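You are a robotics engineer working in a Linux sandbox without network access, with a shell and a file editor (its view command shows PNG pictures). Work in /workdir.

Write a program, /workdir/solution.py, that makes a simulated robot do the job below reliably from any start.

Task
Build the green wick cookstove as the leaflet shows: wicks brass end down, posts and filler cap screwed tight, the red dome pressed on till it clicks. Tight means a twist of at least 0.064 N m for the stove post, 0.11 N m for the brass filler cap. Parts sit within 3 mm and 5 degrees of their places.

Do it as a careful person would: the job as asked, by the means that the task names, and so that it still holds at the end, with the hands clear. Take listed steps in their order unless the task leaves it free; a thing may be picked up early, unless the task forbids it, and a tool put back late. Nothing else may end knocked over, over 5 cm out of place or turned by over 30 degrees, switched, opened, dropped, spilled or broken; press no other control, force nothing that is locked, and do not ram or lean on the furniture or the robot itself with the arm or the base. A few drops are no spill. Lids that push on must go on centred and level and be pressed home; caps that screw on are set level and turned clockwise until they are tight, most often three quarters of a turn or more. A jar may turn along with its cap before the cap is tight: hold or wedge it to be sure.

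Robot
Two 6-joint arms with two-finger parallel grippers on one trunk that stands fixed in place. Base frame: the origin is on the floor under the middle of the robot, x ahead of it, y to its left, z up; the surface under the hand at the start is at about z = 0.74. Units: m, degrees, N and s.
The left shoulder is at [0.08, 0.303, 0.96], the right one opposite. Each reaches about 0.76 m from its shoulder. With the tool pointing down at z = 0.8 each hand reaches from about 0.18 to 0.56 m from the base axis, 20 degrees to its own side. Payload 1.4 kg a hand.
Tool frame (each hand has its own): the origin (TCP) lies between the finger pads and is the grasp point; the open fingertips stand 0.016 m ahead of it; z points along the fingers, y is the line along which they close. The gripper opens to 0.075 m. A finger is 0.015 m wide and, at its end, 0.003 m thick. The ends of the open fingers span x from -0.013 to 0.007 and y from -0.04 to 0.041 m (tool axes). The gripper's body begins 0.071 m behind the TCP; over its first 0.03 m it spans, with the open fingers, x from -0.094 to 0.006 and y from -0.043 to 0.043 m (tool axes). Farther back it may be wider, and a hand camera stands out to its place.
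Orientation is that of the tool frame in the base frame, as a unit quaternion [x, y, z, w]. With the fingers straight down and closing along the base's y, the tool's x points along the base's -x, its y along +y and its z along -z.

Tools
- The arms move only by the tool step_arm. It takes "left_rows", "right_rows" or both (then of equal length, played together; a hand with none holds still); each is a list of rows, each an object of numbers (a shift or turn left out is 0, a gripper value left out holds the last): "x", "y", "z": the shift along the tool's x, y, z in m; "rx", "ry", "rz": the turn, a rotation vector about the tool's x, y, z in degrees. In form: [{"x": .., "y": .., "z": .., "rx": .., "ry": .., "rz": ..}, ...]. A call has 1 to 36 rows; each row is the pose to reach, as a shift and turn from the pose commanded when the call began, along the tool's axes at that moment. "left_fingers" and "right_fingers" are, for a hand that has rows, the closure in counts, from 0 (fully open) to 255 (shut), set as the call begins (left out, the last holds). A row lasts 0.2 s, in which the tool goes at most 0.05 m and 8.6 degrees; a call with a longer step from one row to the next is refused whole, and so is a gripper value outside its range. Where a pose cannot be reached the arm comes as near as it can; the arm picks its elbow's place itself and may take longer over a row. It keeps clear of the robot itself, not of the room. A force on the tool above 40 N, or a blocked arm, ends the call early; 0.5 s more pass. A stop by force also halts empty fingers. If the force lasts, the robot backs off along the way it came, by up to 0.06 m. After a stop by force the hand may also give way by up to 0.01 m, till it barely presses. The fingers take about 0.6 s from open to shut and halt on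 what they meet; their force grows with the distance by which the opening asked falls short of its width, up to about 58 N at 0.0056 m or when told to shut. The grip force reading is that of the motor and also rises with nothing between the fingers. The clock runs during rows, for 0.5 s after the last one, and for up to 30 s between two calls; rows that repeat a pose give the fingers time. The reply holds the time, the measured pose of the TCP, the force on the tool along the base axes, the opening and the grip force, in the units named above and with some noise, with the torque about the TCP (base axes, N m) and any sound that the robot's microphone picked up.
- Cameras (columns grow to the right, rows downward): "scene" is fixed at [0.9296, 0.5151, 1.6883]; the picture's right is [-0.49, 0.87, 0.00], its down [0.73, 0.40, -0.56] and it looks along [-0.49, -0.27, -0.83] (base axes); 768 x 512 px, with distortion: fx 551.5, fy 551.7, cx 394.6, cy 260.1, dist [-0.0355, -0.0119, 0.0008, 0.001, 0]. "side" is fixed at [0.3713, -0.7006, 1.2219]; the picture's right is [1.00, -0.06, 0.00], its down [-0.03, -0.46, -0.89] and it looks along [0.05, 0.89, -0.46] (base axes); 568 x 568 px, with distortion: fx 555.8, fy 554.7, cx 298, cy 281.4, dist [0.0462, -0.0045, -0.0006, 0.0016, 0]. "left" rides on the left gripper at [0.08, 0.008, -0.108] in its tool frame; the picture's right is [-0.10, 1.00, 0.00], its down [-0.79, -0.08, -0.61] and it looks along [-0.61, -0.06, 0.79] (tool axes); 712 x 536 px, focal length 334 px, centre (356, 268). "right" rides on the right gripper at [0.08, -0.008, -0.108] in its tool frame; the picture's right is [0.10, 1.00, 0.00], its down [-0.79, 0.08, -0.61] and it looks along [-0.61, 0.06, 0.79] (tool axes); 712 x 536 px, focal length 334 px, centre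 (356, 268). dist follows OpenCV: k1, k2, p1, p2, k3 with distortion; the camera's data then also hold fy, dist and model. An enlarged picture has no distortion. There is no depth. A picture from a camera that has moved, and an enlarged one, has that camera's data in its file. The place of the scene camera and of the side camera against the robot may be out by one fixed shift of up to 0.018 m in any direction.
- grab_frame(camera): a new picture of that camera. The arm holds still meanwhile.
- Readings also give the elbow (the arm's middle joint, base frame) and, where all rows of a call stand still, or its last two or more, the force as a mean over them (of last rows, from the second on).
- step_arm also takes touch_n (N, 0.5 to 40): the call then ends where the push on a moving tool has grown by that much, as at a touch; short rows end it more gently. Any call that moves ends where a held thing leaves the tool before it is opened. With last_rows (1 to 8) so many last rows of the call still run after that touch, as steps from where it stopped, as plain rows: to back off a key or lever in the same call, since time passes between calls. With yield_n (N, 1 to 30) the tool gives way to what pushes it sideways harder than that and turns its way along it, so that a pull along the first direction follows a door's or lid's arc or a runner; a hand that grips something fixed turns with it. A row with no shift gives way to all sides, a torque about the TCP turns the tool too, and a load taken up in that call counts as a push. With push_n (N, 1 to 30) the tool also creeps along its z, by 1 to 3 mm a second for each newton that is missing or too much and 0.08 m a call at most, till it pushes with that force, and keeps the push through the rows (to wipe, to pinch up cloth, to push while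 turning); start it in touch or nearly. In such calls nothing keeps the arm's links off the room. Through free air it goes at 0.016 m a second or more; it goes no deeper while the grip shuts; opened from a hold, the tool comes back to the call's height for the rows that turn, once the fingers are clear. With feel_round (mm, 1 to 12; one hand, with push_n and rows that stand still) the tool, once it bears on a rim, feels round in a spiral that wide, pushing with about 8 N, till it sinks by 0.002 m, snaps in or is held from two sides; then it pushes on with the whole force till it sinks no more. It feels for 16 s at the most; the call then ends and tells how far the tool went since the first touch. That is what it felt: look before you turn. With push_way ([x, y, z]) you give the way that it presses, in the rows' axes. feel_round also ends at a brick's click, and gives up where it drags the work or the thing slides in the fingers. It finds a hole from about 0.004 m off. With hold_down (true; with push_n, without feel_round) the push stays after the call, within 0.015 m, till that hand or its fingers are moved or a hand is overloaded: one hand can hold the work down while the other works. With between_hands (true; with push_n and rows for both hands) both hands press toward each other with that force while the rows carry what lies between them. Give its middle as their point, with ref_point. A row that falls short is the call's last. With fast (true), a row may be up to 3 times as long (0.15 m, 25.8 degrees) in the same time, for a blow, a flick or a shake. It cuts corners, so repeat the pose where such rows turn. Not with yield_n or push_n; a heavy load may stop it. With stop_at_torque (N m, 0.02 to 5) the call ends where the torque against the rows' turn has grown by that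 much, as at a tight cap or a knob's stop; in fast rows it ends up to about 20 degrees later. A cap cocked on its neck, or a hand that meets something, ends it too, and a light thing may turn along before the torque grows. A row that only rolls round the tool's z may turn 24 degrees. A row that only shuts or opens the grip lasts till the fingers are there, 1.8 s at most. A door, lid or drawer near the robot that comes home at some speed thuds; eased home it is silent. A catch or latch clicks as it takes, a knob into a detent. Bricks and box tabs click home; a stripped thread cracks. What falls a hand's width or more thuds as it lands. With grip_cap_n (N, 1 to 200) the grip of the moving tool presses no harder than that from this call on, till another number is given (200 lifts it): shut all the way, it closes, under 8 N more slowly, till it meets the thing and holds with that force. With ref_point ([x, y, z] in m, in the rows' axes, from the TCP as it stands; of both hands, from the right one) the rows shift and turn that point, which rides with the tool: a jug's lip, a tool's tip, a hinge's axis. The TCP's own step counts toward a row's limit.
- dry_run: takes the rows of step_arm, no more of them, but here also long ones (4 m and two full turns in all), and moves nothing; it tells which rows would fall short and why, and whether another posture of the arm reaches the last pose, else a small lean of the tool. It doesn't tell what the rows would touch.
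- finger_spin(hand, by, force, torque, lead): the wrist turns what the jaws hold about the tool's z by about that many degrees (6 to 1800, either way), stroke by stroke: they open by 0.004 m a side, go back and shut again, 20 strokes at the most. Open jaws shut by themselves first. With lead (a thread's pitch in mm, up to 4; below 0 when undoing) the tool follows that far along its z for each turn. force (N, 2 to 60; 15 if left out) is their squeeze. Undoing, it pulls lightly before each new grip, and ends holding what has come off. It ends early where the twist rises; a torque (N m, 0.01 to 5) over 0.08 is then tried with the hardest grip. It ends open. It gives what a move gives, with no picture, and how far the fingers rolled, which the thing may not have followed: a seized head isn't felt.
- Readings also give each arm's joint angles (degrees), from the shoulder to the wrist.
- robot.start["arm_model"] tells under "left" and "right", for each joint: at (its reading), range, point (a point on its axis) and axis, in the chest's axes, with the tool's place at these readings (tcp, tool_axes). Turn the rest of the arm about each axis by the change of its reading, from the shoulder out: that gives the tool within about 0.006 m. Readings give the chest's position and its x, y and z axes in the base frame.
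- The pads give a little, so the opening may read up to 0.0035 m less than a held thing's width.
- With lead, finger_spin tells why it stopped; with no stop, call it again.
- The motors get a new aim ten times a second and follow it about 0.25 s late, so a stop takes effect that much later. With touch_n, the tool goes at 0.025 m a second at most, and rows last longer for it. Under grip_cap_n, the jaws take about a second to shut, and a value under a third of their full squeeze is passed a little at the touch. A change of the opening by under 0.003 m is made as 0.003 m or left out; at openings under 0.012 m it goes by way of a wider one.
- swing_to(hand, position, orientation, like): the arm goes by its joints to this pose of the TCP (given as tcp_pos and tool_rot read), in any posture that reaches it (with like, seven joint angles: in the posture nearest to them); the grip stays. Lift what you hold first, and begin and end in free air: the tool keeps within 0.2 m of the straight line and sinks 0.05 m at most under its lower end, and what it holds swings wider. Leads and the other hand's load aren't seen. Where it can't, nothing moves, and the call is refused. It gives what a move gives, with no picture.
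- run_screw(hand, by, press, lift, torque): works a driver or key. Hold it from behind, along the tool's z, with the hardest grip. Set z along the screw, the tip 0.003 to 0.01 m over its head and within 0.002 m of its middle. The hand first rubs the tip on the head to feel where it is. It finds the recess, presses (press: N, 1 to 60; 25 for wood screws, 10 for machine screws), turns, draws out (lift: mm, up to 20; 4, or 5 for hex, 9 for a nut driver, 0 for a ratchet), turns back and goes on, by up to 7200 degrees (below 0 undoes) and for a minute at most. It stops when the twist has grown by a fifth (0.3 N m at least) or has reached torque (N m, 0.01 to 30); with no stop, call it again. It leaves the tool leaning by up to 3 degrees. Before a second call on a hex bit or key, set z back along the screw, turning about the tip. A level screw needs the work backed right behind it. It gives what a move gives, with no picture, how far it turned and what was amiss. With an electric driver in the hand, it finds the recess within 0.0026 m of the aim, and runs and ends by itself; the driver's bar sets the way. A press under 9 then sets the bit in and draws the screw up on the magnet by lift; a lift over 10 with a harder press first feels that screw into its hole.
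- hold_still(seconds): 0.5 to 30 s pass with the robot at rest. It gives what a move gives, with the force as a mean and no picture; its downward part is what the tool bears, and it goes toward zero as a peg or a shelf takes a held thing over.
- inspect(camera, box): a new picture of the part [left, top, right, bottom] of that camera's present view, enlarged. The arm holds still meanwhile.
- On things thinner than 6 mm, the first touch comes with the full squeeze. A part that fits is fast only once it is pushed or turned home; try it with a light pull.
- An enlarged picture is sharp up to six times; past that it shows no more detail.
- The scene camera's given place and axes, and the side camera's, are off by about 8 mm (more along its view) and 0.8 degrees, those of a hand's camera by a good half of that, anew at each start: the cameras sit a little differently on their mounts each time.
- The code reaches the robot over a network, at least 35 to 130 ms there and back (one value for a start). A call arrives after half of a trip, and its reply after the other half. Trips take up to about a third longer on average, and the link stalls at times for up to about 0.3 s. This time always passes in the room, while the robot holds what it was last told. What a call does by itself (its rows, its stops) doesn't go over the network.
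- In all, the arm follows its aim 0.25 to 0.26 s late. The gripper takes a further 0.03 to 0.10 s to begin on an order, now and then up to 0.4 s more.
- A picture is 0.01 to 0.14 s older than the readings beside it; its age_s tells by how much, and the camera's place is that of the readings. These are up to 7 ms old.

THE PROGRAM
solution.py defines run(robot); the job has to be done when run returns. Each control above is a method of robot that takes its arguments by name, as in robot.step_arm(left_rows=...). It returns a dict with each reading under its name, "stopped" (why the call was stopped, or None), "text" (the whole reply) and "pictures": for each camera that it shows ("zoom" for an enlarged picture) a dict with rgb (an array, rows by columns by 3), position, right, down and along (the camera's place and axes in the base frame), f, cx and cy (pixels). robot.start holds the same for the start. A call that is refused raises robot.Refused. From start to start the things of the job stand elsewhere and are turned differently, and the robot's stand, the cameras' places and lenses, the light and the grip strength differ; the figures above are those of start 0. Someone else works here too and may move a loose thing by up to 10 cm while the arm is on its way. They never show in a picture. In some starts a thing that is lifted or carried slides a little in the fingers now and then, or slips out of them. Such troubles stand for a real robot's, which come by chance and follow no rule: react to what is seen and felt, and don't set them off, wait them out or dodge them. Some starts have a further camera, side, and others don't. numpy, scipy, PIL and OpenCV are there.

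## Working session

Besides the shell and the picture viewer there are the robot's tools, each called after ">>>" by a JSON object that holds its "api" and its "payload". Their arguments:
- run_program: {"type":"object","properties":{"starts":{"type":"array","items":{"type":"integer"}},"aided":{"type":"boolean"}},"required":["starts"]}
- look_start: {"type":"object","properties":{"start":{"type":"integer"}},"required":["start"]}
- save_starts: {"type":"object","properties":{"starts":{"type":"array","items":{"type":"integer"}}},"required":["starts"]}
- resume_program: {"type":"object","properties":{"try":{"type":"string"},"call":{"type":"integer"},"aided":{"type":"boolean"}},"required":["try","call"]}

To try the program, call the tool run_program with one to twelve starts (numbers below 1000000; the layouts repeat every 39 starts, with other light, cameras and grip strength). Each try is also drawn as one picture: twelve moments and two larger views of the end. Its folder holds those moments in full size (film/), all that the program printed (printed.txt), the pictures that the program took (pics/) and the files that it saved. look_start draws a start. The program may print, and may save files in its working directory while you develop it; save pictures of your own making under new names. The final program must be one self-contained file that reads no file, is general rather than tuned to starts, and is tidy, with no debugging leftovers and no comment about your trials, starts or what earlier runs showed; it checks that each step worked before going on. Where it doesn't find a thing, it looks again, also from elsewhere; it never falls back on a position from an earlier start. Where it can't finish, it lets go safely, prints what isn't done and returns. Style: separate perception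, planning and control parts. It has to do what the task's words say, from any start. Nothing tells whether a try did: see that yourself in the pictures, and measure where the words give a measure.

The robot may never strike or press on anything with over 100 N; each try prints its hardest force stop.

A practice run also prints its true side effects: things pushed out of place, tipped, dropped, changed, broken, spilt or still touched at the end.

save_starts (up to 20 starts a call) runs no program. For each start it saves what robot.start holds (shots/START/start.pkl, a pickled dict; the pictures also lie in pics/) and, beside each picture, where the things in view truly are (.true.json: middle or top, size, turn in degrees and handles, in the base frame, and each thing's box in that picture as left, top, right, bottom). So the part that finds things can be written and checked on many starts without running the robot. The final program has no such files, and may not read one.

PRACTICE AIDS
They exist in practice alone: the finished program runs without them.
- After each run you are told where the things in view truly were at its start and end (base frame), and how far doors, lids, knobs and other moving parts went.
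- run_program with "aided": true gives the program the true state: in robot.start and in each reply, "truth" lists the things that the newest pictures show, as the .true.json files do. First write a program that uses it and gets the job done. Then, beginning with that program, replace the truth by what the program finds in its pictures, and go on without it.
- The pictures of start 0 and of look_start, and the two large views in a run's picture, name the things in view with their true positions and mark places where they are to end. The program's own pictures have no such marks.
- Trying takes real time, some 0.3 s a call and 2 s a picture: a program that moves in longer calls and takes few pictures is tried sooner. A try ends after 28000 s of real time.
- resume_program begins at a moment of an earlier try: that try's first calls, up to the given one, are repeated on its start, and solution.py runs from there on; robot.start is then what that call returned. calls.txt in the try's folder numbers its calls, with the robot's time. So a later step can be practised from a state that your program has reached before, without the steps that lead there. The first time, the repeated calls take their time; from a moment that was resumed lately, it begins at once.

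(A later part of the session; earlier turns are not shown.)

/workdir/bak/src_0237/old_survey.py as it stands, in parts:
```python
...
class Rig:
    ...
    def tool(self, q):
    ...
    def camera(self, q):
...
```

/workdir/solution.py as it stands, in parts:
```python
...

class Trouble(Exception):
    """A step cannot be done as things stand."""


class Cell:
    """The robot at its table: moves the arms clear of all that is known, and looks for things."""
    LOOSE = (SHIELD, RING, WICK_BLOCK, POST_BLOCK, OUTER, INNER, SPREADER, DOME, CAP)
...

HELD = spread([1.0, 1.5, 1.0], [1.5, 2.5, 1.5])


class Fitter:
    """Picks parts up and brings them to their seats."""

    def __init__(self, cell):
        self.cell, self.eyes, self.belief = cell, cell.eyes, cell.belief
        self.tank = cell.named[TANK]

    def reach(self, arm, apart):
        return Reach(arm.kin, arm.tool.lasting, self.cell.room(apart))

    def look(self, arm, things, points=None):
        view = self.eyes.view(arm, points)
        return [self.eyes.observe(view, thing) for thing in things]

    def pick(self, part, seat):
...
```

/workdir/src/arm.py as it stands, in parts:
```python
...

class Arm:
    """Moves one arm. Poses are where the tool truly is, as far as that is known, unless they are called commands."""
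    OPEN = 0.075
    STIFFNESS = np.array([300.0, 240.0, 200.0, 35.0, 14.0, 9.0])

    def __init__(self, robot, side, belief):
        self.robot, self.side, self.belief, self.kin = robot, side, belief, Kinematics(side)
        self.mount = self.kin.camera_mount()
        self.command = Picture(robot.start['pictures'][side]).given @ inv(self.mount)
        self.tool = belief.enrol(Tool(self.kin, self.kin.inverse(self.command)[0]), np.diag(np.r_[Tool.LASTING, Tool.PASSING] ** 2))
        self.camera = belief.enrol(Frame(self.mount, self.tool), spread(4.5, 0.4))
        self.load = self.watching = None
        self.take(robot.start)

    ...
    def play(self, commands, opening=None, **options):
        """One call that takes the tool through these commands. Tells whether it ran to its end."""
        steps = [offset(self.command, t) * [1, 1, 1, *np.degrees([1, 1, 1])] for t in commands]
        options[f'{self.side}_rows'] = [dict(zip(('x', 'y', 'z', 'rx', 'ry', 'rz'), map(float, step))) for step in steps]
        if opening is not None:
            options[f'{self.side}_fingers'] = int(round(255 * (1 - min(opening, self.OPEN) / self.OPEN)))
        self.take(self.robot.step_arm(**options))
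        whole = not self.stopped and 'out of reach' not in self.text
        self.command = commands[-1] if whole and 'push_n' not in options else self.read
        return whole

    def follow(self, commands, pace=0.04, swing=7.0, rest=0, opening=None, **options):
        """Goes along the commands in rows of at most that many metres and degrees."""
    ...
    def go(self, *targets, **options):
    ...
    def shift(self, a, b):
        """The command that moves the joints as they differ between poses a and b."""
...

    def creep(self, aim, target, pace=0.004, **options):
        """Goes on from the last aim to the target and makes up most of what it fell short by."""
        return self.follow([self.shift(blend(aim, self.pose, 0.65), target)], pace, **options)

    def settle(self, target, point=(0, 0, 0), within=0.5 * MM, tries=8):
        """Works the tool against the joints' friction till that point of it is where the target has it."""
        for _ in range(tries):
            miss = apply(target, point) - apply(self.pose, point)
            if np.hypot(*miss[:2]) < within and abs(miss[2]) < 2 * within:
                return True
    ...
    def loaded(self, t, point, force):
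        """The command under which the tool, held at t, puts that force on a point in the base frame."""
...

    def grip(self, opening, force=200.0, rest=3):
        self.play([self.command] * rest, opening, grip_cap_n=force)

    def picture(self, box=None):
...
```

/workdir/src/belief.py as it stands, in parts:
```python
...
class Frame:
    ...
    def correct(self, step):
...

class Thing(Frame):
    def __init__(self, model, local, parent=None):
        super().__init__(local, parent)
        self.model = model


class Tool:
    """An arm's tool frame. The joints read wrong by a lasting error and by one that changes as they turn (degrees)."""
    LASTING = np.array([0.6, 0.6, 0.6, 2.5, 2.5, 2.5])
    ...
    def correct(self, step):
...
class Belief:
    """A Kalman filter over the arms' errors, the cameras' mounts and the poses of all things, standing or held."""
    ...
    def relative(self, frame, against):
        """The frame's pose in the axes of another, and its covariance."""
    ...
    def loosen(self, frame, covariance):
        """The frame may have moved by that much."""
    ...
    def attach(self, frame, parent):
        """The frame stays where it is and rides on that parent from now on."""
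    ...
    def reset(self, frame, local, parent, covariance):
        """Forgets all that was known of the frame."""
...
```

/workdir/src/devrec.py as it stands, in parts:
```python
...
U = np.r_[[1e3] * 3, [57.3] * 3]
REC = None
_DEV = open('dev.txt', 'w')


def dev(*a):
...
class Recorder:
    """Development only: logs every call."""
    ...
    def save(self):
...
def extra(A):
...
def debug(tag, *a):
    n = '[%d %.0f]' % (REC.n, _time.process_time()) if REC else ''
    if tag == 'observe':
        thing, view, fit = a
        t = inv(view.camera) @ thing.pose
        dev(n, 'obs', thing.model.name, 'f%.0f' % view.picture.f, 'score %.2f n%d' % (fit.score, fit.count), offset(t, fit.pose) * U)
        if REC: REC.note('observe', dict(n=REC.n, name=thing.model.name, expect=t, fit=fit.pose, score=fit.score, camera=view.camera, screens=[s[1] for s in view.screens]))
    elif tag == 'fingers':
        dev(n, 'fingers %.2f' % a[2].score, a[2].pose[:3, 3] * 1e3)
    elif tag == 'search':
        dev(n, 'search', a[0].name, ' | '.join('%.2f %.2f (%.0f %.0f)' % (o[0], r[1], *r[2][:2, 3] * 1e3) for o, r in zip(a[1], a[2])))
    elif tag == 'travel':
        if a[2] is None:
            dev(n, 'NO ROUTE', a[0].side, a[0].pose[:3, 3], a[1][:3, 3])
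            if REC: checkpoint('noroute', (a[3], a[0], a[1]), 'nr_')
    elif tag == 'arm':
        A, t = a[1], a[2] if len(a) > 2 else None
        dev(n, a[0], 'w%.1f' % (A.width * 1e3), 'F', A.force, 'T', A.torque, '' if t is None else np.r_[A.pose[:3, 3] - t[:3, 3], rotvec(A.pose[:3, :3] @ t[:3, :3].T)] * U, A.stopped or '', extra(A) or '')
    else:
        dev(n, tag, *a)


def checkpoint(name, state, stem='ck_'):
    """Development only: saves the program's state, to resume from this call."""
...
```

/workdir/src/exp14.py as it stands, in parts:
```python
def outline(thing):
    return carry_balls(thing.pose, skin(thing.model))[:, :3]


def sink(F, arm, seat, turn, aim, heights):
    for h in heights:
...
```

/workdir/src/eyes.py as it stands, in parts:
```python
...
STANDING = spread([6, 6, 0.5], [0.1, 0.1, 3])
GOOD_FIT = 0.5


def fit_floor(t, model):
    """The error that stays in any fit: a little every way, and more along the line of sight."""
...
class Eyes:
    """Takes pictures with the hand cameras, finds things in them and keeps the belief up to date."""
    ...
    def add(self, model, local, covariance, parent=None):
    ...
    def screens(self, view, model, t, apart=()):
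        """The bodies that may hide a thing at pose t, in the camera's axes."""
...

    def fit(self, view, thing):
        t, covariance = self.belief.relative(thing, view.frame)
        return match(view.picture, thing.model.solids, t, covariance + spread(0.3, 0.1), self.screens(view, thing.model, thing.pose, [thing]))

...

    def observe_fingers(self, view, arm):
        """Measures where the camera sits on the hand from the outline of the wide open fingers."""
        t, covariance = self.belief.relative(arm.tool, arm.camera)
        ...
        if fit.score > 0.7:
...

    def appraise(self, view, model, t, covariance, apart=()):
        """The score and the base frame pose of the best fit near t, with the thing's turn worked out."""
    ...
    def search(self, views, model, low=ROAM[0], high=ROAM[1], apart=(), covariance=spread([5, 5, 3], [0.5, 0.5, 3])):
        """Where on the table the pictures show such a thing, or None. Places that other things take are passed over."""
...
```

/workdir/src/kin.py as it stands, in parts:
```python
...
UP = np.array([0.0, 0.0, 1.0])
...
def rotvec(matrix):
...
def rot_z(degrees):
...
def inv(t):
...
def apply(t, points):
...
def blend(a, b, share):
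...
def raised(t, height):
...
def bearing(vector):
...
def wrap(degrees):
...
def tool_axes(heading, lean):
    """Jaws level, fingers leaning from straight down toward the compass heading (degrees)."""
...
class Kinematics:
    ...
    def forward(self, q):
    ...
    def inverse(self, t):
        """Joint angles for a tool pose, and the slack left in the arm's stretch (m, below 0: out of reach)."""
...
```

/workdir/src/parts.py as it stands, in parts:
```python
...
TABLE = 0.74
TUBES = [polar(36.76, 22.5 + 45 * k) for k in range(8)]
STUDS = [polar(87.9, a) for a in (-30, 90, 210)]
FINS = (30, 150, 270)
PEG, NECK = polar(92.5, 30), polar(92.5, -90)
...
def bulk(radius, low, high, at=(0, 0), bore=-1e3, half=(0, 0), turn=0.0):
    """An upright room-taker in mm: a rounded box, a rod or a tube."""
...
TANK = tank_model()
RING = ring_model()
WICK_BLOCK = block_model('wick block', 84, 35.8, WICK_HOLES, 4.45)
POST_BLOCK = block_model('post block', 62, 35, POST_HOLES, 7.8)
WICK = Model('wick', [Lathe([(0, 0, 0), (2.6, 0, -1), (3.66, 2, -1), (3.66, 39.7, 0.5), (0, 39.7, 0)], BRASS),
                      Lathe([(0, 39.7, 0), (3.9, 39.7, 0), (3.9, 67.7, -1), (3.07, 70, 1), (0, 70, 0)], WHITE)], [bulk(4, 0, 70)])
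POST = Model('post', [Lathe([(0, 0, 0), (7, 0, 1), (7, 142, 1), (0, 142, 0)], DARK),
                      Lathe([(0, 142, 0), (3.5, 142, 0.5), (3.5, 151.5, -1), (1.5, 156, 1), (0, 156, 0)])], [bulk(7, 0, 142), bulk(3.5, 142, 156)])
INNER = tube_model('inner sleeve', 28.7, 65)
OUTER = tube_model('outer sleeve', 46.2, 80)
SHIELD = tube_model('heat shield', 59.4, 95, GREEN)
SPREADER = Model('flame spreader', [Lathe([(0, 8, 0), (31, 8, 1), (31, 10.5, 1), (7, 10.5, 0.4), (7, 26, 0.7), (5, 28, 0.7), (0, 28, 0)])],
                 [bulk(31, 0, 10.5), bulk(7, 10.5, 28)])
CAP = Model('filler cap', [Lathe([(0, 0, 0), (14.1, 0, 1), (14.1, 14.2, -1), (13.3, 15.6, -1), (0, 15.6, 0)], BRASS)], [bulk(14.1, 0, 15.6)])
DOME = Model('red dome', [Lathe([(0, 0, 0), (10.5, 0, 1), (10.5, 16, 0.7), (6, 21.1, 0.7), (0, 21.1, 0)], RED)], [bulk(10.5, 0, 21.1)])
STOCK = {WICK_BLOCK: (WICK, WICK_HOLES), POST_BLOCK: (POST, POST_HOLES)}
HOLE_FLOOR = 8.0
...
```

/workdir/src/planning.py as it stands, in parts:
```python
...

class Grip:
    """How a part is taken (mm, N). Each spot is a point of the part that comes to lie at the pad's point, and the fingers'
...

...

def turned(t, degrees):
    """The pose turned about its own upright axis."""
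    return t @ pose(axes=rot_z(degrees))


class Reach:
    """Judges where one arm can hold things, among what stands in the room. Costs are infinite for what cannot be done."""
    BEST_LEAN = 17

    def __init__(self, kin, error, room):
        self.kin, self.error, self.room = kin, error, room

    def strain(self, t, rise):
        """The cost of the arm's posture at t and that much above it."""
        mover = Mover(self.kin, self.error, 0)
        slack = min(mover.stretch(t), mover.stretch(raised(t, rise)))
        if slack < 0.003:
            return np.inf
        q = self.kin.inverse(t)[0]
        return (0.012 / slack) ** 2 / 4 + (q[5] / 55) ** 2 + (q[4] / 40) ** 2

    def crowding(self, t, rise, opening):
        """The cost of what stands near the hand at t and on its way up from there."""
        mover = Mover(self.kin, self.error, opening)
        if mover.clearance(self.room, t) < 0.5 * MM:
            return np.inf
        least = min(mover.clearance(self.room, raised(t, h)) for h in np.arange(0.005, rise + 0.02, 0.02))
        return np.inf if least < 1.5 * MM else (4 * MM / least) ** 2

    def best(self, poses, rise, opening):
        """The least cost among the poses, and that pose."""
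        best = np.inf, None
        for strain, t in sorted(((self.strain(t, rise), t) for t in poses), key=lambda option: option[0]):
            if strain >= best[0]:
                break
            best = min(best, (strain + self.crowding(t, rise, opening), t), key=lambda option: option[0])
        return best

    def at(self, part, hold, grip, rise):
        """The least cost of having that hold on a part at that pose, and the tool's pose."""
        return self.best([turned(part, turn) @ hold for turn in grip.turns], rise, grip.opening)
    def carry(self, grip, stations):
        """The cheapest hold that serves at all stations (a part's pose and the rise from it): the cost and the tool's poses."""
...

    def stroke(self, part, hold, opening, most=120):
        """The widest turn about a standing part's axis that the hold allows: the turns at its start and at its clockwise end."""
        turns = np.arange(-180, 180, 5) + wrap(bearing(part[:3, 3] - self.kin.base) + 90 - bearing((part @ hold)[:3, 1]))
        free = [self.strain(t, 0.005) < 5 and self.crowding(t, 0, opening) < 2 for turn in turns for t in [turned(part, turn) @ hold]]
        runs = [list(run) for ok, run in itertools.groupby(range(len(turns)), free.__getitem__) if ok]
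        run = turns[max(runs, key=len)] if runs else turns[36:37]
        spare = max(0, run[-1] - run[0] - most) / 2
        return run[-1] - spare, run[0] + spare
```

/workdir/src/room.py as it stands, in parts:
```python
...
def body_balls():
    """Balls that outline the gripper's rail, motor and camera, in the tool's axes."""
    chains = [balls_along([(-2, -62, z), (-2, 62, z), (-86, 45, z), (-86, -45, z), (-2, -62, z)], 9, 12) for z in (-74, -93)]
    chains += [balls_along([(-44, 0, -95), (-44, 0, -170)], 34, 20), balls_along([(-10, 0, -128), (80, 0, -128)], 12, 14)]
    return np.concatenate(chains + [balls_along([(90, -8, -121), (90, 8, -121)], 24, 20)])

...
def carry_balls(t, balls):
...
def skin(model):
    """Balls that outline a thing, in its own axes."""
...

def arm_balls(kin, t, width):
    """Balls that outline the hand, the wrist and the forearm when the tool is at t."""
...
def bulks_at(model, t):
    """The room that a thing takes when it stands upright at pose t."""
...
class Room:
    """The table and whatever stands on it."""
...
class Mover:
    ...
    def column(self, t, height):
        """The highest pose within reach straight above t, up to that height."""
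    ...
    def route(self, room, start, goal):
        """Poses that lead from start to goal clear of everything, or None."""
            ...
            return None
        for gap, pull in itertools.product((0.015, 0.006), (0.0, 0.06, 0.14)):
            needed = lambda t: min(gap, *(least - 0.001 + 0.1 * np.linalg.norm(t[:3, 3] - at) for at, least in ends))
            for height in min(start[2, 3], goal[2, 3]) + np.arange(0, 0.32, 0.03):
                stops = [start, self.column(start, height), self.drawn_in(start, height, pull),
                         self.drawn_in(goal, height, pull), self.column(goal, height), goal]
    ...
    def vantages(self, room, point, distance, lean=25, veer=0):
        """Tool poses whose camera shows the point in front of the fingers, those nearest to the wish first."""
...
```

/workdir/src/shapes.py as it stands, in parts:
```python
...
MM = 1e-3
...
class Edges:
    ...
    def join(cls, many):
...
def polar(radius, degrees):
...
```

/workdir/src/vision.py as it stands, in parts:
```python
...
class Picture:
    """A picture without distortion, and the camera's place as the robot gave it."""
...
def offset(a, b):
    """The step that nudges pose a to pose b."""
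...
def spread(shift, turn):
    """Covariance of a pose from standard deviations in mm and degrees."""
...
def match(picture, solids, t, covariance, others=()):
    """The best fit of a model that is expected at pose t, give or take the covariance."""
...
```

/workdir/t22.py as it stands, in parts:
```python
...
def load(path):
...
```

```bash
cd /workdir && mkdir -p bak/c4 && cp src/*.py bak/c4/ && python - <<'EOF'
import re
s=open('src/planning.py').read()
a=s.index('class Grip:'); b=s.index('class Reach:')
s=s[:a]+'''def turned(t, degrees):
    """The pose turned about its own upright axis."""
    return t @ pose(axes=rot_z(degrees))


class Grip:
    """How a part is taken (mm, N). Each spot is a point of the part that comes to lie at the pad's point, and the fingers'
    heading there. The part looks the same after any of the turns."""

    def __init__(self, spots, thickness, opening, force, pad=(0, 0, 0), turns=range(0, 360, 10)):
        self.spots, self.force, self.turns = spots, force, turns
        self.thickness, self.opening, self.pad = thickness * MM, opening * MM, np.array(pad) * MM

    def holds(self, lean):
        """The tool's poses in the part's axes."""
        return [pose(np.array(point) * MM - axes @ self.pad, axes) for *point, heading in self.spots for axes in [tool_axes(heading, lean)]]


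TIP, PAD = (1.5, 0, 10), (0, 0, 6)
GRIPS = {DOME: Grip([(0, 0, 11.5, 0)], 21, 34, 58, TIP),
         CAP: Grip([(0, 0, 11.5, 0)], 28.2, 37, 32, TIP),
         WICK: Grip([(0, 0, 62, 0)], 7.8, 20, 15, PAD),
         INNER: Grip([(0, 0, 57, 0)], 57.4, 70, 20, PAD),
         SPREADER: Grip([(0, 0, 21.5, 0)], 13.8, 28, 25, TIP),
         OUTER: Grip([(0, side * 46, 70, 0) for side in (1, -1)], 2.5, 14, 40, PAD),
         POST: Grip([(0, 0, height, 0) for height in (100, 125)], 14, 26, 46),
         SHIELD: Grip([(0, side * 59.2, 85, 0) for side in (1, -1)], 2.5, 14, 40, PAD),
         RING: Grip([(*polar(54, FINS[0]), 15, FINS[0] + way) for way in (0, 180)], 4.6, 22, 58, TIP, (0, 120, 240))}


class Seat:
    """A place for a part's foot, on a thing or on the table. Counted from there (mm), the part comes to rest at the height rest,
    meets the seat's mouth at the height depth and is free to go sideways at the height rise. It has that much play."""

    def __init__(self, parent, local, rest=0.0, depth=0.0, rise=30.0, play=2.0):
        self.parent, self.local = parent, local
        self.rest, self.depth, self.rise, self.play = np.array([rest, depth, rise, play]) * MM

    @property
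    def pose(self):
        return self.local if self.parent is None else self.parent.pose @ self.local

    def turn(self, t):
        """How far a part at pose t is turned against the seat."""
        return bearing((inv(self.pose) @ t)[:3, 0])

    def miss(self, t):
        """How far a part at pose t is off the axis and above the seat (m), and how much it tilts (degrees)."""
        d = inv(self.pose) @ t
        return np.hypot(*d[:2, 3]), d[2, 3], np.degrees(np.arccos(min(1.0, d[2, 2])))


# For each part in the leaflet's order: its places on the tank, their height, and rest, depth, rise and play of its seats.
ASSEMBLY = {DOME: ([PEG], 55.3, (1.5, 9, 26, 0.3)),
            CAP: ([NECK], 55.3, (3.1, 11.9, 30, 0.3)),
            WICK: (TUBES, 55, (0, 46, 66, 0.3)),
            INNER: ([(0, 0)], 95, (0, 30, 48, 1.5)),
            SPREADER: ([(0, 0)], 152, (0, 8, 26, 1.5)),
            OUTER: ([(0, 0)], 95, (0, 30, 98, 1.5)),
            POST: (STUDS, 55.3, (2.6, 11.7, 31, 0.3)),
            SHIELD: ([(0, 0)], 95, (0, 6, 128, 1.0)),
            RING: ([(0, 0)], 197.3, (0, 14, 32, 1.0))}
# For the parts that are screwed on: the twist that counts as tight (N m) and the most that they can need turning (degrees).
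THREADS = {CAP: (0.11, 1500), POST: (0.064, 2000)}


def seats_on(tank, model):
    places, height, measures = ASSEMBLY[model]
    return [Seat(tank, pose(np.r_[at, height] * MM), *measures) for at in places]


'''+s[b:]
a=s.index('    def stroke(')
s=s[:a]+'''    def stroke(self, part, hold, opening, most=120):
        """The widest turn about a standing part's axis that the hold allows: the turns at its start and at its clockwise end."""
        turns = np.arange(-120, 121, 5) + wrap(bearing(part[:3, 3] - self.kin.base) + 90 - bearing((part @ hold)[:3, 1]))
        free = [self.strain(t, 0.005) < 5 and self.crowding(t, 0, opening) < 2 for turn in turns for t in [turned(part, turn) @ hold]]
        runs = [list(run) for ok, run in itertools.groupby(range(len(turns)), free.__getitem__) if ok]
        run = turns[max(runs, key=len)] if runs else turns[:1]
        spare = max(0, run[-1] - run[0] - most) / 2
        return run[-1] - spare, run[0] + spare

    def twist(self, part, grip):
        """The best hold for screwing a standing part: its cost, the hold, and the turns at the start and the end of a stroke."""
        options = [(lean / 2 + end - start, hold, start, end) for lean in range(14, 52, 5) for hold in grip.holds(lean)
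                   for start, end in [self.stroke(part, hold, grip.opening)]]
        return min(options, key=lambda option: option[0] + 1e3 * (option[2] - option[3] < 20))
'''
open('src/planning.py','w').write(s)

s=open('src/belief.py').read()
s=s.replace('''class Thing(Frame):
    def __init__(self, model, local, parent=None):
        super().__init__(local, parent)
        self.model = model
''','''class Thing(Frame):
    def __init__(self, model, local, parent=None):
        super().__init__(local, parent)
        self.model, self.seat = model, None

    def rides_on(self, other):
        return self is other or isinstance(self.parent, Thing) and self.parent.rides_on(other)
''')
open('src/belief.py','w').write(s)

s=open('src/room.py').read()
s=s.replace('''def arm_balls(''','''def outline(thing):
    return apply(thing.pose, skin(thing.model)[:, :3])


def arm_balls(''')
s=s.replace('''        for gap, pull in itertools.product((0.015, 0.006), (0.0, 0.06, 0.14)):
            needed = lambda t: min(gap, *(least - 0.001 + 0.1 * np.linalg.norm(t[:3, 3] - at) for at, least in ends))
            for height in min(start[2, 3], goal[2, 3]) + np.arange(0, 0.32, 0.03):
''','''        heights = min(start[2, 3], goal[2, 3]) + np.arange(0, 0.32, 0.03)
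        if np.linalg.norm((goal - start)[:2, 3]) > 0.06:
            cruise = TABLE + self.CRUISE + (0 if self.load is None else -np.min(self.load[:, :3] @ goal[2, :3]))
            heights = sorted(heights, key=lambda h: h - cruise if h > cruise else 1 + cruise - h)
        for gap, pull in itertools.product((0.015, 0.006), (0.0, 0.06, 0.14)):
            needed = lambda t: min(gap, *(least - 0.001 + 0.1 * np.linalg.norm(t[:3, 3] - at) for at, least in ends))
            for height in heights:
''')
s=s.replace('''in the tool's axes."""

    def __init__(self, kin, error, width, load=None):''','''in the tool's axes."""
    CRUISE = 0.125

    def __init__(self, kin, error, width, load=None):''')
open('src/room.py','w').write(s)

s=open('src/arm.py').read()
s=s.replace('''class Arm:
''','''class Trouble(Exception):
    """A step cannot be done as things stand."""


class Arm:
''')
s=s.replace('''        self.command = Picture(robot.start['pictures'][side]).given @ inv(self.mount)
        self.tool = belief.enrol(Tool(self.kin, self.kin.inverse(self.command)[0]), np.diag(np.r_[Tool.LASTING, Tool.PASSING] ** 2))
''','''        start = Picture(robot.start['pictures'][side]).given @ inv(self.mount)
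        hanging = pose(start[:3, 3], tool_axes(0, 0))
        self.command = hanging if np.linalg.norm(offset(start, hanging)) < np.radians(1.5) else start
        self.tool = belief.enrol(Tool(self.kin, self.kin.inverse(start)[0]), np.diag(np.r_[Tool.LASTING, Tool.PASSING] ** 2))
''')
s=s.replace('''        self.command = commands[-1] if whole and 'push_n' not in options else self.read
        return whole
''','''        self.command = commands[-1] if whole else self.read
        if self.load is not None and not self.holds(self.load):
            raise Trouble(f'the {self.load.model.name} slipped out of the fingers')
        return whole

    def holds(self, part):
        """Whether the fingers stand as far apart as they do on that part."""
        thickness = GRIPS[part.model].thickness
        return max(thickness / 2, thickness - 0.005) < self.width < thickness + 0.003
''')
s=s.replace('''    def creep(self, aim, target, pace=0.004, **options):
        """Goes on from the last aim to the target and makes up most of what it fell short by."""
        return self.follow([self.shift(blend(aim, self.pose, 0.65), target)], pace, **options)
''','''    def creep(self, aim, target, pace=0.004, **options):
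        """Goes on from the last aim to the target and makes up most of what it fell short by."""
        start = blend(aim, self.pose, 0.65)
        return self.follow([self.shift(start, blend(start, target, share)) for share in (0.25, 0.5, 0.75, 1)], pace, **options)

    def lift(self, height, pace=0.01):
        """Goes straight up by that much, or as far as the arm reaches."""
        return self.creep(self.pose, self.mover().column(self.pose, self.pose[2, 3] + height + 0.003), pace)
''')
s=s.replace('''    def grip(self, opening, force=200.0, rest=3):
        self.play([self.command] * rest, opening, grip_cap_n=force)
''','''    def shut(self, force):
        self.play([self.command] * 6, 0.0, grip_cap_n=force)

    def open(self, opening):
        self.load = None
        self.play([self.command] * 3, opening, grip_cap_n=200)
''')
open('src/arm.py','w').write(s)

s=open('src/eyes.py').read()
s=s.replace('''GOOD_FIT = 0.5
''','''HELD = spread([1.0, 1.5, 1.0], [1.5, 2.5, 1.5])
GOOD_FIT = 0.5


def leeway(thing):
    """How much a thing may have moved without notice: on the table, in the fingers or in its seat."""
    if thing.parent is None:
        return spread([2, 2, 0.02], [0.01, 0.01, 1.2])
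    if isinstance(thing.parent, Tool):
        about = carry(inv(thing.local))
        return about @ HELD @ about.T
    return spread(1, [1, 1, 0.6])


def cube(middle, half):
    return middle + half * np.r_[np.eye(3), -np.eye(3)]
''')
a=s.index('    def fit(self, view, thing):'); b=s.index('    def observe_fingers')
s=s[:a]+'''    def fit(self, view, thing, more=0.0):
        t, covariance = self.belief.relative(thing, view.frame)
        return match(view.picture, thing.model.solids, t, covariance + more + spread(0.3, 0.1), self.screens(view, thing.model, thing.pose, [thing]))

    def observe(self, view, thing, widely=False):
        """Measures the thing in a picture just taken, if need be farther round its place. Tells whether it was there."""
        fit = self.fit(view, thing)
        if widely and fit.score < 0.75:
            wide = self.fit(view, thing, 16 * leeway(thing))
            if wide.score > max(GOOD_FIT, fit.score) + 0.1:
                self.belief.loosen(thing, 16 * leeway(thing))
                fit = wide
                debug('WIDE', thing.model.name)
        debug('observe', thing, view, fit)
        if fit.score > GOOD_FIT:
            self.belief.sight(view.frame, thing, fit, fit_floor(fit.pose, thing.model))
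        return fit.score > GOOD_FIT

    def look(self, arms, things, points=None, widely=()):
        """Measures the things with each arm's camera, enlarging those points or else the things. Returns those that were seen."""
        points, seen = np.concatenate([outline(thing) for thing in things]) if points is None else points, set()
        for arm in arms:
            view = self.view(arm, points)
            seen |= {thing for thing in things if self.observe(view, thing, thing in widely and thing not in seen)}
        return seen

'''+s[b:]
open('src/eyes.py','w').write(s)
EOF
cat > src/work.py <<'EOF'
from eyes import *


class Cell:
    """The robot at its table: moves the arms clear of all that is known, and looks for things."""
    LOOSE = (SHIELD, RING, WICK_BLOCK, POST_BLOCK, OUTER, INNER, SPREADER, DOME, CAP)
    LOOKOUTS = [np.array([x, y, TABLE]) for x in (0.38, 0.64) for y in (-0.35, -0.05, 0.25, 0.55)]

    def __init__(self, robot):
        self.robot, self.belief = robot, Belief()
        self.arms = [Arm(robot, side, self.belief) for side in ('left', 'right')]
        self.eyes = Eyes(robot, self.belief, self.arms)
        self.tank, self.surveyed = None, False

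    def partner(self, arm):
        return self.arms[arm is self.arms[0]]

    def things(self, model):
        return [thing for thing in self.eyes.things if thing.model is model]

    def room(self, apart=(), arm=None):
        """All that stands on the table but those things, and for an arm the other arm."""
        many = [bulks_at(o.model, o.pose) for o in self.eyes.things if o not in apart and not any(o is a.load for a in self.arms)]
        if not self.surveyed:
            many.append([bulk(0, 0, 1e3 * TABLE + 170, (550, 150), half=(350, 800))])
        if arm is not None:
            other = self.partner(arm)
            balls = arm_balls(other.kin, other.pose, other.width)[::6] / MM
            many.append([bulk(r + 30, z - r - 30, 2e3, (x, y)) for x, y, z, r in balls])
        return Room(many)

    def mover(self, arm, width=None):
        return arm.mover(width, None if arm.load is None else carry_balls(arm.load.local, skin(arm.load.model)))

    def reach(self, arm, apart):
        return Reach(arm.kin, arm.tool.lasting, self.room(apart))

    def visit(self, arm, goals, opening=None):
        """Takes the hand to the first of the goals that there is a way to. Tells whether there was one."""
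        mover, room = self.mover(arm, max(arm.width, opening or 0)), self.room(arm=arm)
        poses = next(filter(None, (mover.route(room, arm.pose, goal) for goal in goals)), None)
        if poses is not None:
            arm.watching = None
            if not arm.go(*poses, opening=opening, rest=1):
                debug('arm', 'STOPPED', arm, poses[-1])
                raise Trouble(f'the {arm.side} arm was stopped on its way')
            arm.command = blend(arm.command, arm.read, 0.2)
        return poses is not None

    def travel(self, arm, goal, opening=None):
        """Takes the hand to the goal, if need be after parking the other arm."""
        if not (self.visit(arm, [goal], opening) or self.park(self.partner(arm)) and self.visit(arm, [goal], opening)):
            debug('travel', arm, goal, None, self)
            raise Trouble(f'there is no way for the {arm.side} arm')

    def park(self, arm):
        side = arm.kin.sign
        return self.visit(arm, [pose([0.27, 0.56 * side, z], tool_axes(45 * side, 30)) for z in (1.06, 1.1)])

    def face(self, arm, point, distance, **wish):
        """Takes the hand to where its camera shows the point."""
        return self.visit(arm, itertools.islice(self.mover(arm).vantages(self.room(arm=arm), point, distance, **wish), 6))

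    def onlookers(self, arm, point):
        """The arm and, if it can be brought to watch the point from the side, its partner."""
        partner = self.partner(arm)
        if partner.watching is None or np.linalg.norm(partner.watching - point) > 0.08:
            partner.watching = point if self.face(partner, point, 0.32, lean=35) else None
        return [arm] if partner.watching is None else [arm, partner]

    def overview(self, arm, stands):
        """Pictures of the table from high up, each with the joint angles it was taken at."""
        shots = []
        for x, y, z, heading, lean in stands:
            goal = pose([x, y * arm.kin.sign, z], tool_axes(heading * arm.kin.sign, lean))
            if self.visit(arm, [goal]) or self.park(self.partner(arm)) and self.visit(arm, [goal]):
                shots.append((self.eyes.view(arm), arm, arm.tool.q))
        return shots

    def learn_arm(self, arm):
        """Looks at the tank from several sides, which tells the errors of the arm's joints."""
        tank, seen, fingers = self.tank, 0, False
        for distance, lean, veer in ((0.26, 20, 0), (0.22, 15, 60), (0.30, 45, 15), (0.22, 15, -60), (0.34, 5, 0), (0.26, 35, -30), (0.26, 35, 30)):
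            if seen < 4 and self.face(arm, apply(tank.pose, TANK.middle), distance, lean=lean, veer=veer):
                view = self.eyes.view(arm)
                fingers = fingers or self.eyes.observe_fingers(view, arm)
                if seen == 0 and arm is self.arms[0]:
                    score, t = self.eyes.appraise(view, TANK, tank.pose, spread(20, 2.5), [tank])
                    tank.correct(np.radians([0, 0, 0, 0, 0, wrap(bearing(t[:3, 0]) - bearing(tank.pose[:3, 0]))]))
                seen += self.eyes.observe(view, tank)
        if seen < 3:
            raise Trouble('the tank does not show clearly')

    def enrol(self, model, place):
        """Takes note of a thing on the table and of the parts that stand in it."""
        thing = self.eyes.add(model, place, STANDING)
        part, holes = STOCK.get(model, (None, ()))
        for at in holes:
            seat = Seat(thing, pose(np.r_[at, HOLE_FLOOR] * MM), depth=28, rise=52, play=0.4)
            self.eyes.add(part, seat.local, spread([0.4, 0.4, 0.2], [0.6, 0.6, 0.1]), thing).seat = seat

    def survey(self):
        """Finds the tank, learns both arms on it and then finds all the parts."""
        left, right = self.arms
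        shots = self.overview(right, [(0.32, 0.14, 1.02, -10, 7), (0.38, 0.22, 1.08, -10, 26)])
        self.park(right)
        shots += self.overview(left, [(0.32, 0.48, 1.02, 10, 7), (0.40, 0.42, 1.08, 5, 26), (0.34, 0.16, 1.02, -10, 9)])
        place = self.eyes.search([view for view, _, _ in shots], TANK, covariance=spread(15, 2.5))
        if place is None:
            place = self.hunt(TANK, self.LOOKOUTS, covariance=spread(15, 2.5))
        self.tank = self.eyes.add(TANK, place, spread([25, 25, 0.5], [0.1, 0.1, 5]))
        self.learn_arm(left)
        self.park(left)
        self.learn_arm(right)
        for view, arm, q in shots:
            view.camera = arm.kin.forward(q + arm.tool.lasting) @ arm.camera.local
        for model in self.LOOSE:
            place = self.eyes.search([view for view, _, _ in shots], model)
            if place is not None:
                self.enrol(model, place)
        for model in self.LOOSE:
            if not self.things(model):
                self.enrol(model, self.hunt(model, self.LOOKOUTS))
        self.surveyed = True

    def hunt(self, model, spots, **options):
        """Looks at one spot of the table after another till it finds such a thing. Returns its pose."""
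        for spot in spots:
            for arm in sorted(self.arms, key=lambda arm: (arm.load is not None, np.linalg.norm(spot - arm.kin.base))):
                if self.face(arm, spot, 0.38, lean=20) or self.park(self.partner(arm)) and self.face(arm, spot, 0.38, lean=20):
                    place = self.eyes.search([self.eyes.view(arm)], model, spot[:2] - 0.22, spot[:2] + 0.22, **options)
                    if place is not None:
                        return place
        raise Trouble(f'the {model.name} is not to be seen')

    def find_again(self, thing):
        """Looks for a thing that is not where it was: round that place first, then all over the table."""
        last = np.r_[thing.pose[:2, 3], TABLE]
        place = self.hunt(thing.model, [last] + sorted(self.LOOKOUTS, key=lambda spot: np.linalg.norm(spot - last)),
                          apart=[o for o in self.eyes.things if o.rides_on(thing)])
        if thing.model in STOCK and place[:3, 0] @ thing.pose[:3, 0] < 0:
            place = turned(place, 180)
        debug('FOUND AGAIN', thing.model.name, place[:2, 3] * 1e3, last[:2] * 1e3)
        self.belief.reset(thing, place, None, STANDING)
        thing.seat = None
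EOF
cat > src/fitter.py <<'EOF'
from work import *


class Unseen(Trouble):
    """A thing does not show where it should be."""

    def __init__(self, thing):
        super().__init__(f'the {thing.model.name} is not where it should be')
        self.thing = thing


class Fitter:
    """Picks parts up, brings them to their seats and fastens them."""
    TRIES = 6

    def __init__(self, cell):
        self.cell, self.eyes, self.belief = cell, cell.eyes, cell.belief

    def holder(self, part):
        return next((arm for arm in self.cell.arms if arm.load is part), None)

    def choose(self, part, seat):
        """The arm and the hold that serve best from where the part stands to the seat."""
        stations = [(part.pose, part.seat.rise if part.seat else 0.03), (seat.pose, seat.rise)]
        (cost, poses), arm = min(((self.cell.reach(arm, [part]).carry(GRIPS[part.model], stations), arm) for arm in self.cell.arms),
                                 key=lambda option: option[0][0])
        if cost == np.inf:
            raise Trouble(f'no arm can take the {part.model.name} to its place')
        debug('PLAN', part.model.name, arm.side, round(cost, 2), [(round(np.degrees(np.arccos(-t[2, 2]))), round(bearing(t[:3, 1]) - 90)) for t in poses])
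        return arm, inv(part.pose) @ poses[0]

    def close_in(self, arm, part, hold):
        """Brings the open fingers round the part, which is measured on the way."""
        opening, above = GRIPS[part.model].opening, part.model.height - hold[2, 3] + 0.019
        base, expected = part.parent or part, part.pose
        things = [part] if base is part else [base, part]
        hover = lambda height: arm.mover().column(part.pose @ hold, (part.pose @ hold)[2, 3] + height)
        self.cell.travel(arm, hover(above + 0.035), max(opening, 0.05))
        self.belief.loosen(base, leeway(base))
        seen = self.eyes.look([arm], things, widely=[base])
        if len(seen) < len(things):
            raise Unseen(part if base in seen else base)
        if np.linalg.norm((part.pose - expected)[:3, 3]) > 0.015:
            raise Trouble(f'the {part.model.name} has moved')
        aim = hover(above)
        arm.creep(arm.pose, aim, 0.012, opening=opening, rest=1)
        if not self.eyes.look([arm], [part]):
            raise Unseen(base)
        target = part.pose @ hold
        for goal in (hover(above - 0.003), blend(hover(above), target, 0.5), target):
            arm.creep(aim, goal, 0.008)
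            aim = goal
            if arm.pose[2, 3] > goal[2, 3] + 0.006:
                raise Trouble(f'the fingers do not get round the {part.model.name}')
        arm.settle(target, within=0.8 * MM, tries=4)
        debug('arm', 'at grip', arm, target)

    def pick(self, part, seat):
        """Takes the part out of where it stands, in a way that suits the seat. Returns the arm."""
        arm, hold = self.choose(part, seat)
        self.close_in(arm, part, hold)
        arm.shut(GRIPS[part.model].force)
        debug('arm', 'gripped', arm, part.pose @ hold)
        if not arm.holds(part):
            raise Trouble(f'the fingers missed the {part.model.name}')
        self.belief.attach(part, arm.tool)
        arm.load = part
        arm.lift(part.seat.rise if part.seat else 0.03, 0.008)
        self.belief.loosen(part, leeway(part))
        self.eyes.look([arm], [part], widely=[part])
        debug('held', offset(inv(hold), part.local) * U)
        return arm

    def over(self, arm, seat, turn, height):
        """The tool's pose that has its load that high over the seat."""
        return raised(turned(seat.pose, turn) @ inv(arm.load.local), height)

    def sight(self, arm, part, seat, near):
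        """Measures the part, what its seat is on and the parts next to it. Returns those that were seen."""
        mouth = apply(seat.pose, seat.depth * UP)
        beside = {SPREADER: INNER, RING: POST}.get(part.model)
        base = [] if seat.parent is None else [seat.parent]
        things = [part] + base + [o for o in self.cell.things(beside) if o.parent is seat.parent]
        points = np.concatenate([outline(part), cube(mouth, 0.04)] + [outline(o) for o in base if not near])
        return self.eyes.look(self.cell.onlookers(arm, mouth + 0.02 * UP), things, points, [part] + base)

    def line_up(self, arm, seat):
        """Brings the load high over the seat. Returns its turn against the seat."""
        part, expected = arm.load, seat.pose
        cost, t = self.cell.reach(arm, [part]).at(seat.pose, inv(part.local), GRIPS[part.model], seat.rise)
        if cost == np.inf:
            raise Trouble(f'the {part.model.name} cannot be put down as it is held')
        turn = seat.turn(t @ part.local)
        self.cell.travel(arm, arm.mover().column(raised(t, seat.rise), t[2, 3] + max(seat.rise, 0.06)))
        for thing in filter(None, (part, seat.parent)):
            self.belief.loosen(thing, leeway(thing))
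        seen = self.sight(arm, part, seat, near=False)
        for thing in filter(None, (seat.parent, part)):
            if thing not in seen:
                raise Unseen(thing)
        if np.linalg.norm((seat.pose - expected)[:3, 3]) > 0.015:
            raise Trouble(f'the {seat.parent.model.name} has moved')
        return turn

    def lower(self, arm, seat, turn, aim, heights):
        """Lowers the load along the seat's axis through these heights till it meets something. Returns the last aim."""
        for height in heights:
            target = self.over(arm, seat, turn, height)
            arm.creep(aim, target, 0.004 if height < seat.depth + 0.008 else 0.008)
            aim = target
            debug('rel', 'h%.1f' % (height * 1e3), arm, seat)
            if height < seat.depth and seat.miss(arm.load.pose)[1] > height + 2.5 * MM:
                break
        return aim

    def sink(self, arm, seat, turn, top):
        """Lowers the load from that height into the seat, in small steps at the mouth. Tells whether it came to rest there."""
        heights = np.r_[seat.depth + np.array([4.5, 2.5, 1, -2, -5, -14, -26, -36]) * MM]
        heights = np.r_[heights[(heights < top) & (heights > seat.rest + 1.5 * MM)], seat.rest, seat.rest - 2 * MM]
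        self.lower(arm, seat, turn, self.over(arm, seat, turn, top), heights)
        return seat.miss(arm.load.pose)[1] < seat.rest + 2.5 * MM

    def coax(self, arm, seat, turn):
        """Stirs the load round the seat's axis under a light push, so that it finds its way in."""
        part = arm.load
        height, twist = seat.miss(part.pose)[1], min(8.0, np.degrees(1.5 * MM / part.model.radius))
        stir = zip(np.r_[np.linspace(0, 3.2, 28), np.linspace(2.5, 0, 6)] * MM, np.arange(34) * 36)
        poses = [pose(np.r_[polar(radius, a), 0]) @ self.over(arm, seat, turn + twist * np.sin(np.radians(a * 0.75)), height) for radius, a in stir]
        arm.follow([arm.loaded(t, part.pose[:3, 3], -3 * UP) for t in poses], pace=0.002)
        debug('rel', 'COAXED', arm, seat)
        return self.sink(arm, seat, turn, seat.miss(part.pose)[1] - MM)

    def insert(self, arm, seat, turn):
        """Brings the load from over the seat to rest in it."""
        part, near = arm.load, seat.depth + 0.007
        for _ in range(3):
            heights = np.arange(near + 0.005, seat.miss(part.pose)[1] - 0.002, 0.025)[::-1]
            self.lower(arm, seat, turn, arm.pose, np.r_[heights, near])
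            self.belief.loosen(part, leeway(part) / 9)
            if part not in self.sight(arm, part, seat, near=True):
                raise Unseen(part)
            if self.sink(arm, seat, turn, near) or self.coax(arm, seat, turn):
                return
            arm.lift(near + 0.012 - seat.miss(part.pose)[1], 0.005)
            for thing in filter(None, (part, seat.parent)):
                self.belief.loosen(thing, leeway(thing))
            self.sight(arm, part, seat, near=False)
        raise Trouble(f'the {part.model.name} does not go into its place')

    def press(self, arm, seat, turn):
        """Pushes the load straight down, ever harder, till it clicks."""
        t, foot, clicked = self.over(arm, seat, turn, 0), seat.pose[:3, 3], False
        for force in (8, 15, 21, 27, 33):
            if not clicked:
                arm.follow([arm.loaded(t, foot, -force * UP)], pace=0.004, rest=2)
                debug('rel', 'f%d' % force, arm, seat)
                clicked = any(sound in arm.text for sound in ('snap', 'click'))
        arm.go(t, pace=0.006)
        if not clicked:
            raise Trouble(f'the {arm.load.model.name} does not click')

    def withdraw(self, arm, part):
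        """Opens the fingers and lifts them off the part."""
        arm.open(GRIPS[part.model].opening)
        arm.lift(part.pose[2, 3] + part.model.height + 0.035 - arm.pose[2, 3], 0.012)

    def check(self, arm, part, seat, height):
        """Makes sure that the part, which the hand has left, stands in the seat at that height."""
        if seat.parent is not None:
            self.belief.loosen(seat.parent, leeway(seat.parent) / 4)
        seen = part in self.sight(arm, part, seat, near=True)
        if not seen and self.cell.face(arm, apply(part.pose, part.model.middle), 0.25, veer=30):
            seen = part in self.sight(arm, part, seat, near=False)
        aside, above, tilt = seat.miss(part.pose)
        debug('SEATED', part.model.name, seen, np.array([aside * 1e3, (above - height) * 1e3, tilt]))
        if not seen:
            raise Unseen(part)
        if seat.parent is not None and (aside > 2.7 * MM or abs(above - height) > 2.2 * MM or tilt > 4):
            raise Trouble(f'the {part.model.name} does not sit right')

    def place(self, arm, seat):
        """Puts the load into the seat and lets go of it."""
        part = arm.load
        turn = self.line_up(arm, seat)
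        self.insert(arm, seat, turn)
        snaps = part.model is DOME and seat.parent is self.cell.tank
        if snaps:
            self.press(arm, seat, turn)
        height, play = 0 if snaps else seat.rest, seat.play / MM
        self.belief.reset(part, raised(turned(seat.local, seat.turn(part.pose)), height), seat.parent, spread([play, play, 1], [1, 1, 1]))
        part.seat = seat if seat.parent else None
        self.withdraw(arm, part)
        self.check(arm, part, seat, height)

    def recover(self, part, trouble):
        """Brings the hands and the belief into a state from which the part can be tried again."""
        debug('TROUBLE', trouble)
        for arm in self.cell.arms:
            if arm.load is part and not arm.holds(part):
                arm.load, trouble = None, Unseen(part)
                self.belief.attach(part, None)
            if arm.load is None and arm.width < GRIPS[part.model].opening - 0.004:
                arm.open(GRIPS[part.model].opening)
            if arm.watching is None:
                arm.lift(0.05)
        if isinstance(trouble, Unseen) and not self.holder(trouble.thing):
            self.cell.find_again(trouble.thing)

    def persist(self, part, action):
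        """Does something with the part, and tries again after a trouble."""
        for left in reversed(range(self.TRIES)):
            try:
                return action()
            except Trouble as trouble:
                if not left:
                    raise
                self.recover(part, trouble)

    def move(self, part, seat):
        self.persist(part, lambda: self.place(self.holder(part) or self.pick(part, seat), seat))

    def stroke(self, arm, part, at, start, end):
        """Takes a new grip and turns the part clockwise. Returns the turn that it got to, and whether the part is tight."""
        tight, foot = THREADS[part.model][0], part.pose[:3, 3]
        arm.settle(at(start), within=0.8 * MM, tries=3)
        arm.shut(GRIPS[part.model].force)
        if not arm.holds(part):
            raise Trouble(f'the fingers missed the {part.model.name}')
        arc = lambda a, b: [arm.loaded(at(turn), foot, -1.5 * UP) for turn in np.linspace(a, b, int(abs(a - b) / 10) + 2)]
        arm.follow(arc(start, end + 10), swing=5, stop_at_torque=tight + 0.04)
        now = start + np.degrees(rotvec(arm.pose[:3, :3] @ at(start)[:3, :3].T)[2])
        debug('arm', 'turned %.0f' % (start - now), arm, at(now))
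        twists = []
        for _ in range(2):
            arm.follow(arc(now, now - 5), swing=2.5)
            now, twists = now - 5, twists + [arm.torque[2]]
        debug('arm', 'twisted %.2f %.2f' % tuple(twists), arm, at(now))
        return now, np.mean(twists) > tight + 0.02

    def tighten(self, part, seat):
        """Screws a part that rests on its thread down till two strokes running find it tight."""
        grip = GRIPS[part.model]
        (_, hold, start, end), arm = min(((self.cell.reach(arm, [part]).twist(part.pose, grip), arm) for arm in self.cell.arms),
                                         key=lambda option: option[0][0])
        debug('TWIST', part.model.name, arm.side, round(np.degrees(np.arccos(-hold[2, 2]))), hold[2, 3], start - end)
        if start - end < 20:
            raise Trouble(f'no arm can turn the {part.model.name}')
        spin, now, total, running = seat.turn(part.pose), (start + end) / 2, 0, 0
        at = lambda turn: raised(turned(seat.pose, spin + turn), seat.rest / 2) @ hold
        self.cell.park(self.cell.partner(arm))
        self.close_in(arm, part, inv(part.pose) @ at(now))
        while running < 2:
            if total > THREADS[part.model][1]:
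                raise Trouble(f'the {part.model.name} does not get tight')
            arm.go(*map(at, np.linspace(now, start, 12)))
            now, tight = self.stroke(arm, part, at, start, max(end, start - 45) if running else end)
            total, running = total + start - now, running + 1 if tight else 0
            arm.open(grip.opening)
            self.belief.loosen(seat.parent, leeway(seat.parent) / 16)
            self.belief.loosen(part, spread([0, 0, 0.5], 0))
            self.eyes.look([arm], [seat.parent, part])
            debug('screwed', round(total), np.array(seat.miss(part.pose)) * [1e3, 1e3, 1])
        arm.go(*map(at, np.linspace(now, (start + end) / 2, 8)))
        self.withdraw(arm, part)
        self.check(arm, part, seat, 0)

    def fit(self, part, seat):
        """Puts the part in its seat for good."""
        self.move(part, seat)
        if part.model in THREADS:
            self.persist(part, lambda: self.tighten(part, seat))
EOF
cat > src/job.py <<'EOF'
from fitter import *


class Job:
    """Builds the stove in the leaflet's order."""

    def __init__(self, robot):
        self.cell = Cell(robot)
        self.fitter = Fitter(self.cell)
        self.done = []

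    def next_pair(self, model):
        """The next part of that kind and its seat: the part nearest to the arm on its side, and the seat farthest from it."""
        tank = self.cell.tank
        parts = [part for part in self.cell.things(model) if part not in self.done]
        seats = [seat for seat in seats_on(tank, model)
                 if not any(part.model is model and np.allclose(part.seat.local, seat.local) for part in self.done)]
        shoulder = min((arm.kin.base for arm in self.cell.arms), key=lambda base: np.linalg.norm(base - parts[0].pose[:3, 3]))
        away = lambda frame: np.linalg.norm((frame.pose[:3, 3] - shoulder)[:2])
        return min(parts, key=away), max(seats, key=away)

    def to_do(self):
        every = [model for model, (places, _, _) in ASSEMBLY.items() for _ in places]
        return every[len(self.done):]

    def assemble(self):
        for model in self.to_do():
            debug('checkpoint', model.name, self)
            part, seat = self.next_pair(model)
            self.fitter.fit(part, seat)
            self.done.append(part)
            debug('truth', model.name)

    def run(self):
        try:
            self.cell.survey()
            self.assemble()
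        except Trouble as trouble:
            print(f'Stopped because {trouble}. Not done:', ', '.join(model.name for model in self.to_do()))
        for arm in self.cell.arms:
            self.cell.park(arm)


def run(robot):
    Job(robot).run()
EOF
python - <<'EOF'
s=open('/workdir/src/devrec.py').read()
s=s.replace('''    else:
        dev(n, tag, *a)
''','''    elif tag == 'rel':
        A, seat = a[1], a[2]; p = A.load.pose
        dev(n, a[0], 'miss', np.r_[p[:3, 3] - seat.pose[:3, 3], p[:2, 2]] * U[:5], 'F', A.force, 'w%.1f' % (A.width * 1e3), (A.stopped or '')[:60], extra(A) or '')
    elif tag == 'checkpoint':
        if REC: checkpoint(a[0], a[1])
    elif tag == 'truth':
        if REC and REC.truth: dev(n, 'truth', [(t['name'], t['centre'], t['yaw'], t['tilt']) for t in REC.truth if 'tank' in t['name'] or a[0].split()[-1] in t['name'] and t['centre'][2] > 0.79 and a[0] != 'wick'])
    else:
        dev(n, tag, *a)
''')
s=s.replace("n = '[%d %.0f]' % (REC.n, _time.process_time()) if REC else ''","n = '[%d %.0f %.0f]' % (REC.n, _time.process_time(), _time.time() - T0) if REC else ''")
s=s.replace("REC = None\n","REC = None\nT0 = _time.time()\n",1)
open('/workdir/src/devrec.py','w').write(s)
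EOF
cat > src/exp0.py <<'EOF'
def run(robot):
    robot = Recorder(robot)
    try:
        test(robot)
    except Exception:
        _tb.print_exc(file=__import__('sys').stdout)
    finally:
        robot.save()


def test(robot):
    Job(robot).run()
EOF
python build.py devrec exp0
```

```text
1942 solution.py
```

```bash
cd /workdir && python - <<'EOF'
import pickle,numpy as np
L=pickle.load(open('v/layouts.pkl','rb'))
r=[]
for i,l in L.items():
    p=l['tank'][:2,3]; r.append((round(max(np.hypot(p[0]-.06,p[1]-.3),np.hypot(p[0]-.06,p[1]+.3)),2),i,p.round(2).tolist()))
print(sorted(r))
EOF
```

```text
[(np.float64(0.52), 36, [0.48, 0.0]), (np.float64(0.54), 1, [0.48, -0.04]), (np.float64(0.55), 30, [0.48, 0.06]), (np.float64(0.55), 33, [0.48, 0.05]), (np.float64(0.56), 5, [0.5, 0.04]), (np.float64(0.57), 11, [0.52, 0.04]), (np.float64(0.58), 20, [0.55, 0.01]), (np.float64(0.58), 23, [0.56, 0.01]), (np.float64(0.59), 4, [0.54, 0.05]), (np.float64(0.59), 19, [0.56, 0.01]), (np.float64(0.6), 17, [0.52, 0.08]), (np.float64(0.6), 24, [0.56, 0.03]), (np.float64(0.61), 0, [0.51, 0.11]), (np.float64(0.61), 32, [0.51, 0.11]), (np.float64(0.61), 37, [0.51, 0.11]), (np.float64(0.62), 9, [0.6, 0.0]), (np.float64(0.62), 28, [0.48, 0.15]), (np.float64(0.62), 35, [0.6, 0.01]), (np.float64(0.63), 12, [0.56, 0.08]), (np.float64(0.63), 15, [0.53, 0.12]), (np.float64(0.65), 2, [0.6, 0.07]), (np.float64(0.65), 18, [0.57, 0.09]), (np.float64(0.65), 38, [0.57, 0.1]), (np.float64(0.66), 10, [0.53, 0.16]), (np.float64(0.66), 25, [0.58, 0.1]), (np.float64(0.67), 3, [0.55, 0.16]), (np.float64(0.68), 29, [0.55, 0.16]), (np.float64(0.69), 6, [0.58, 0.15]), (np.float64(0.69), 7, [0.61, 0.11]), (np.float64(0.69), 27, [0.54, 0.2]), (np.float64(0.7), 13, [0.6, 0.15]), (np.float64(0.7), 21, [0.64, 0.1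]), (np.float64(0.7), 22, [0.63, 0.11]), (np.float64(0.7), 26, [0.54, 0.2]), (np.float64(0.72), 16, [0.66, 0.09]), (np.float64(0.73), 34, [0.59, 0.21]), (np.float64(0.74), 8, [0.64, 0.15]), (np.float64(0.77), 31, [0.68, 0.15]), (np.float64(0.78), 14, [0.65, 0.2])]
```

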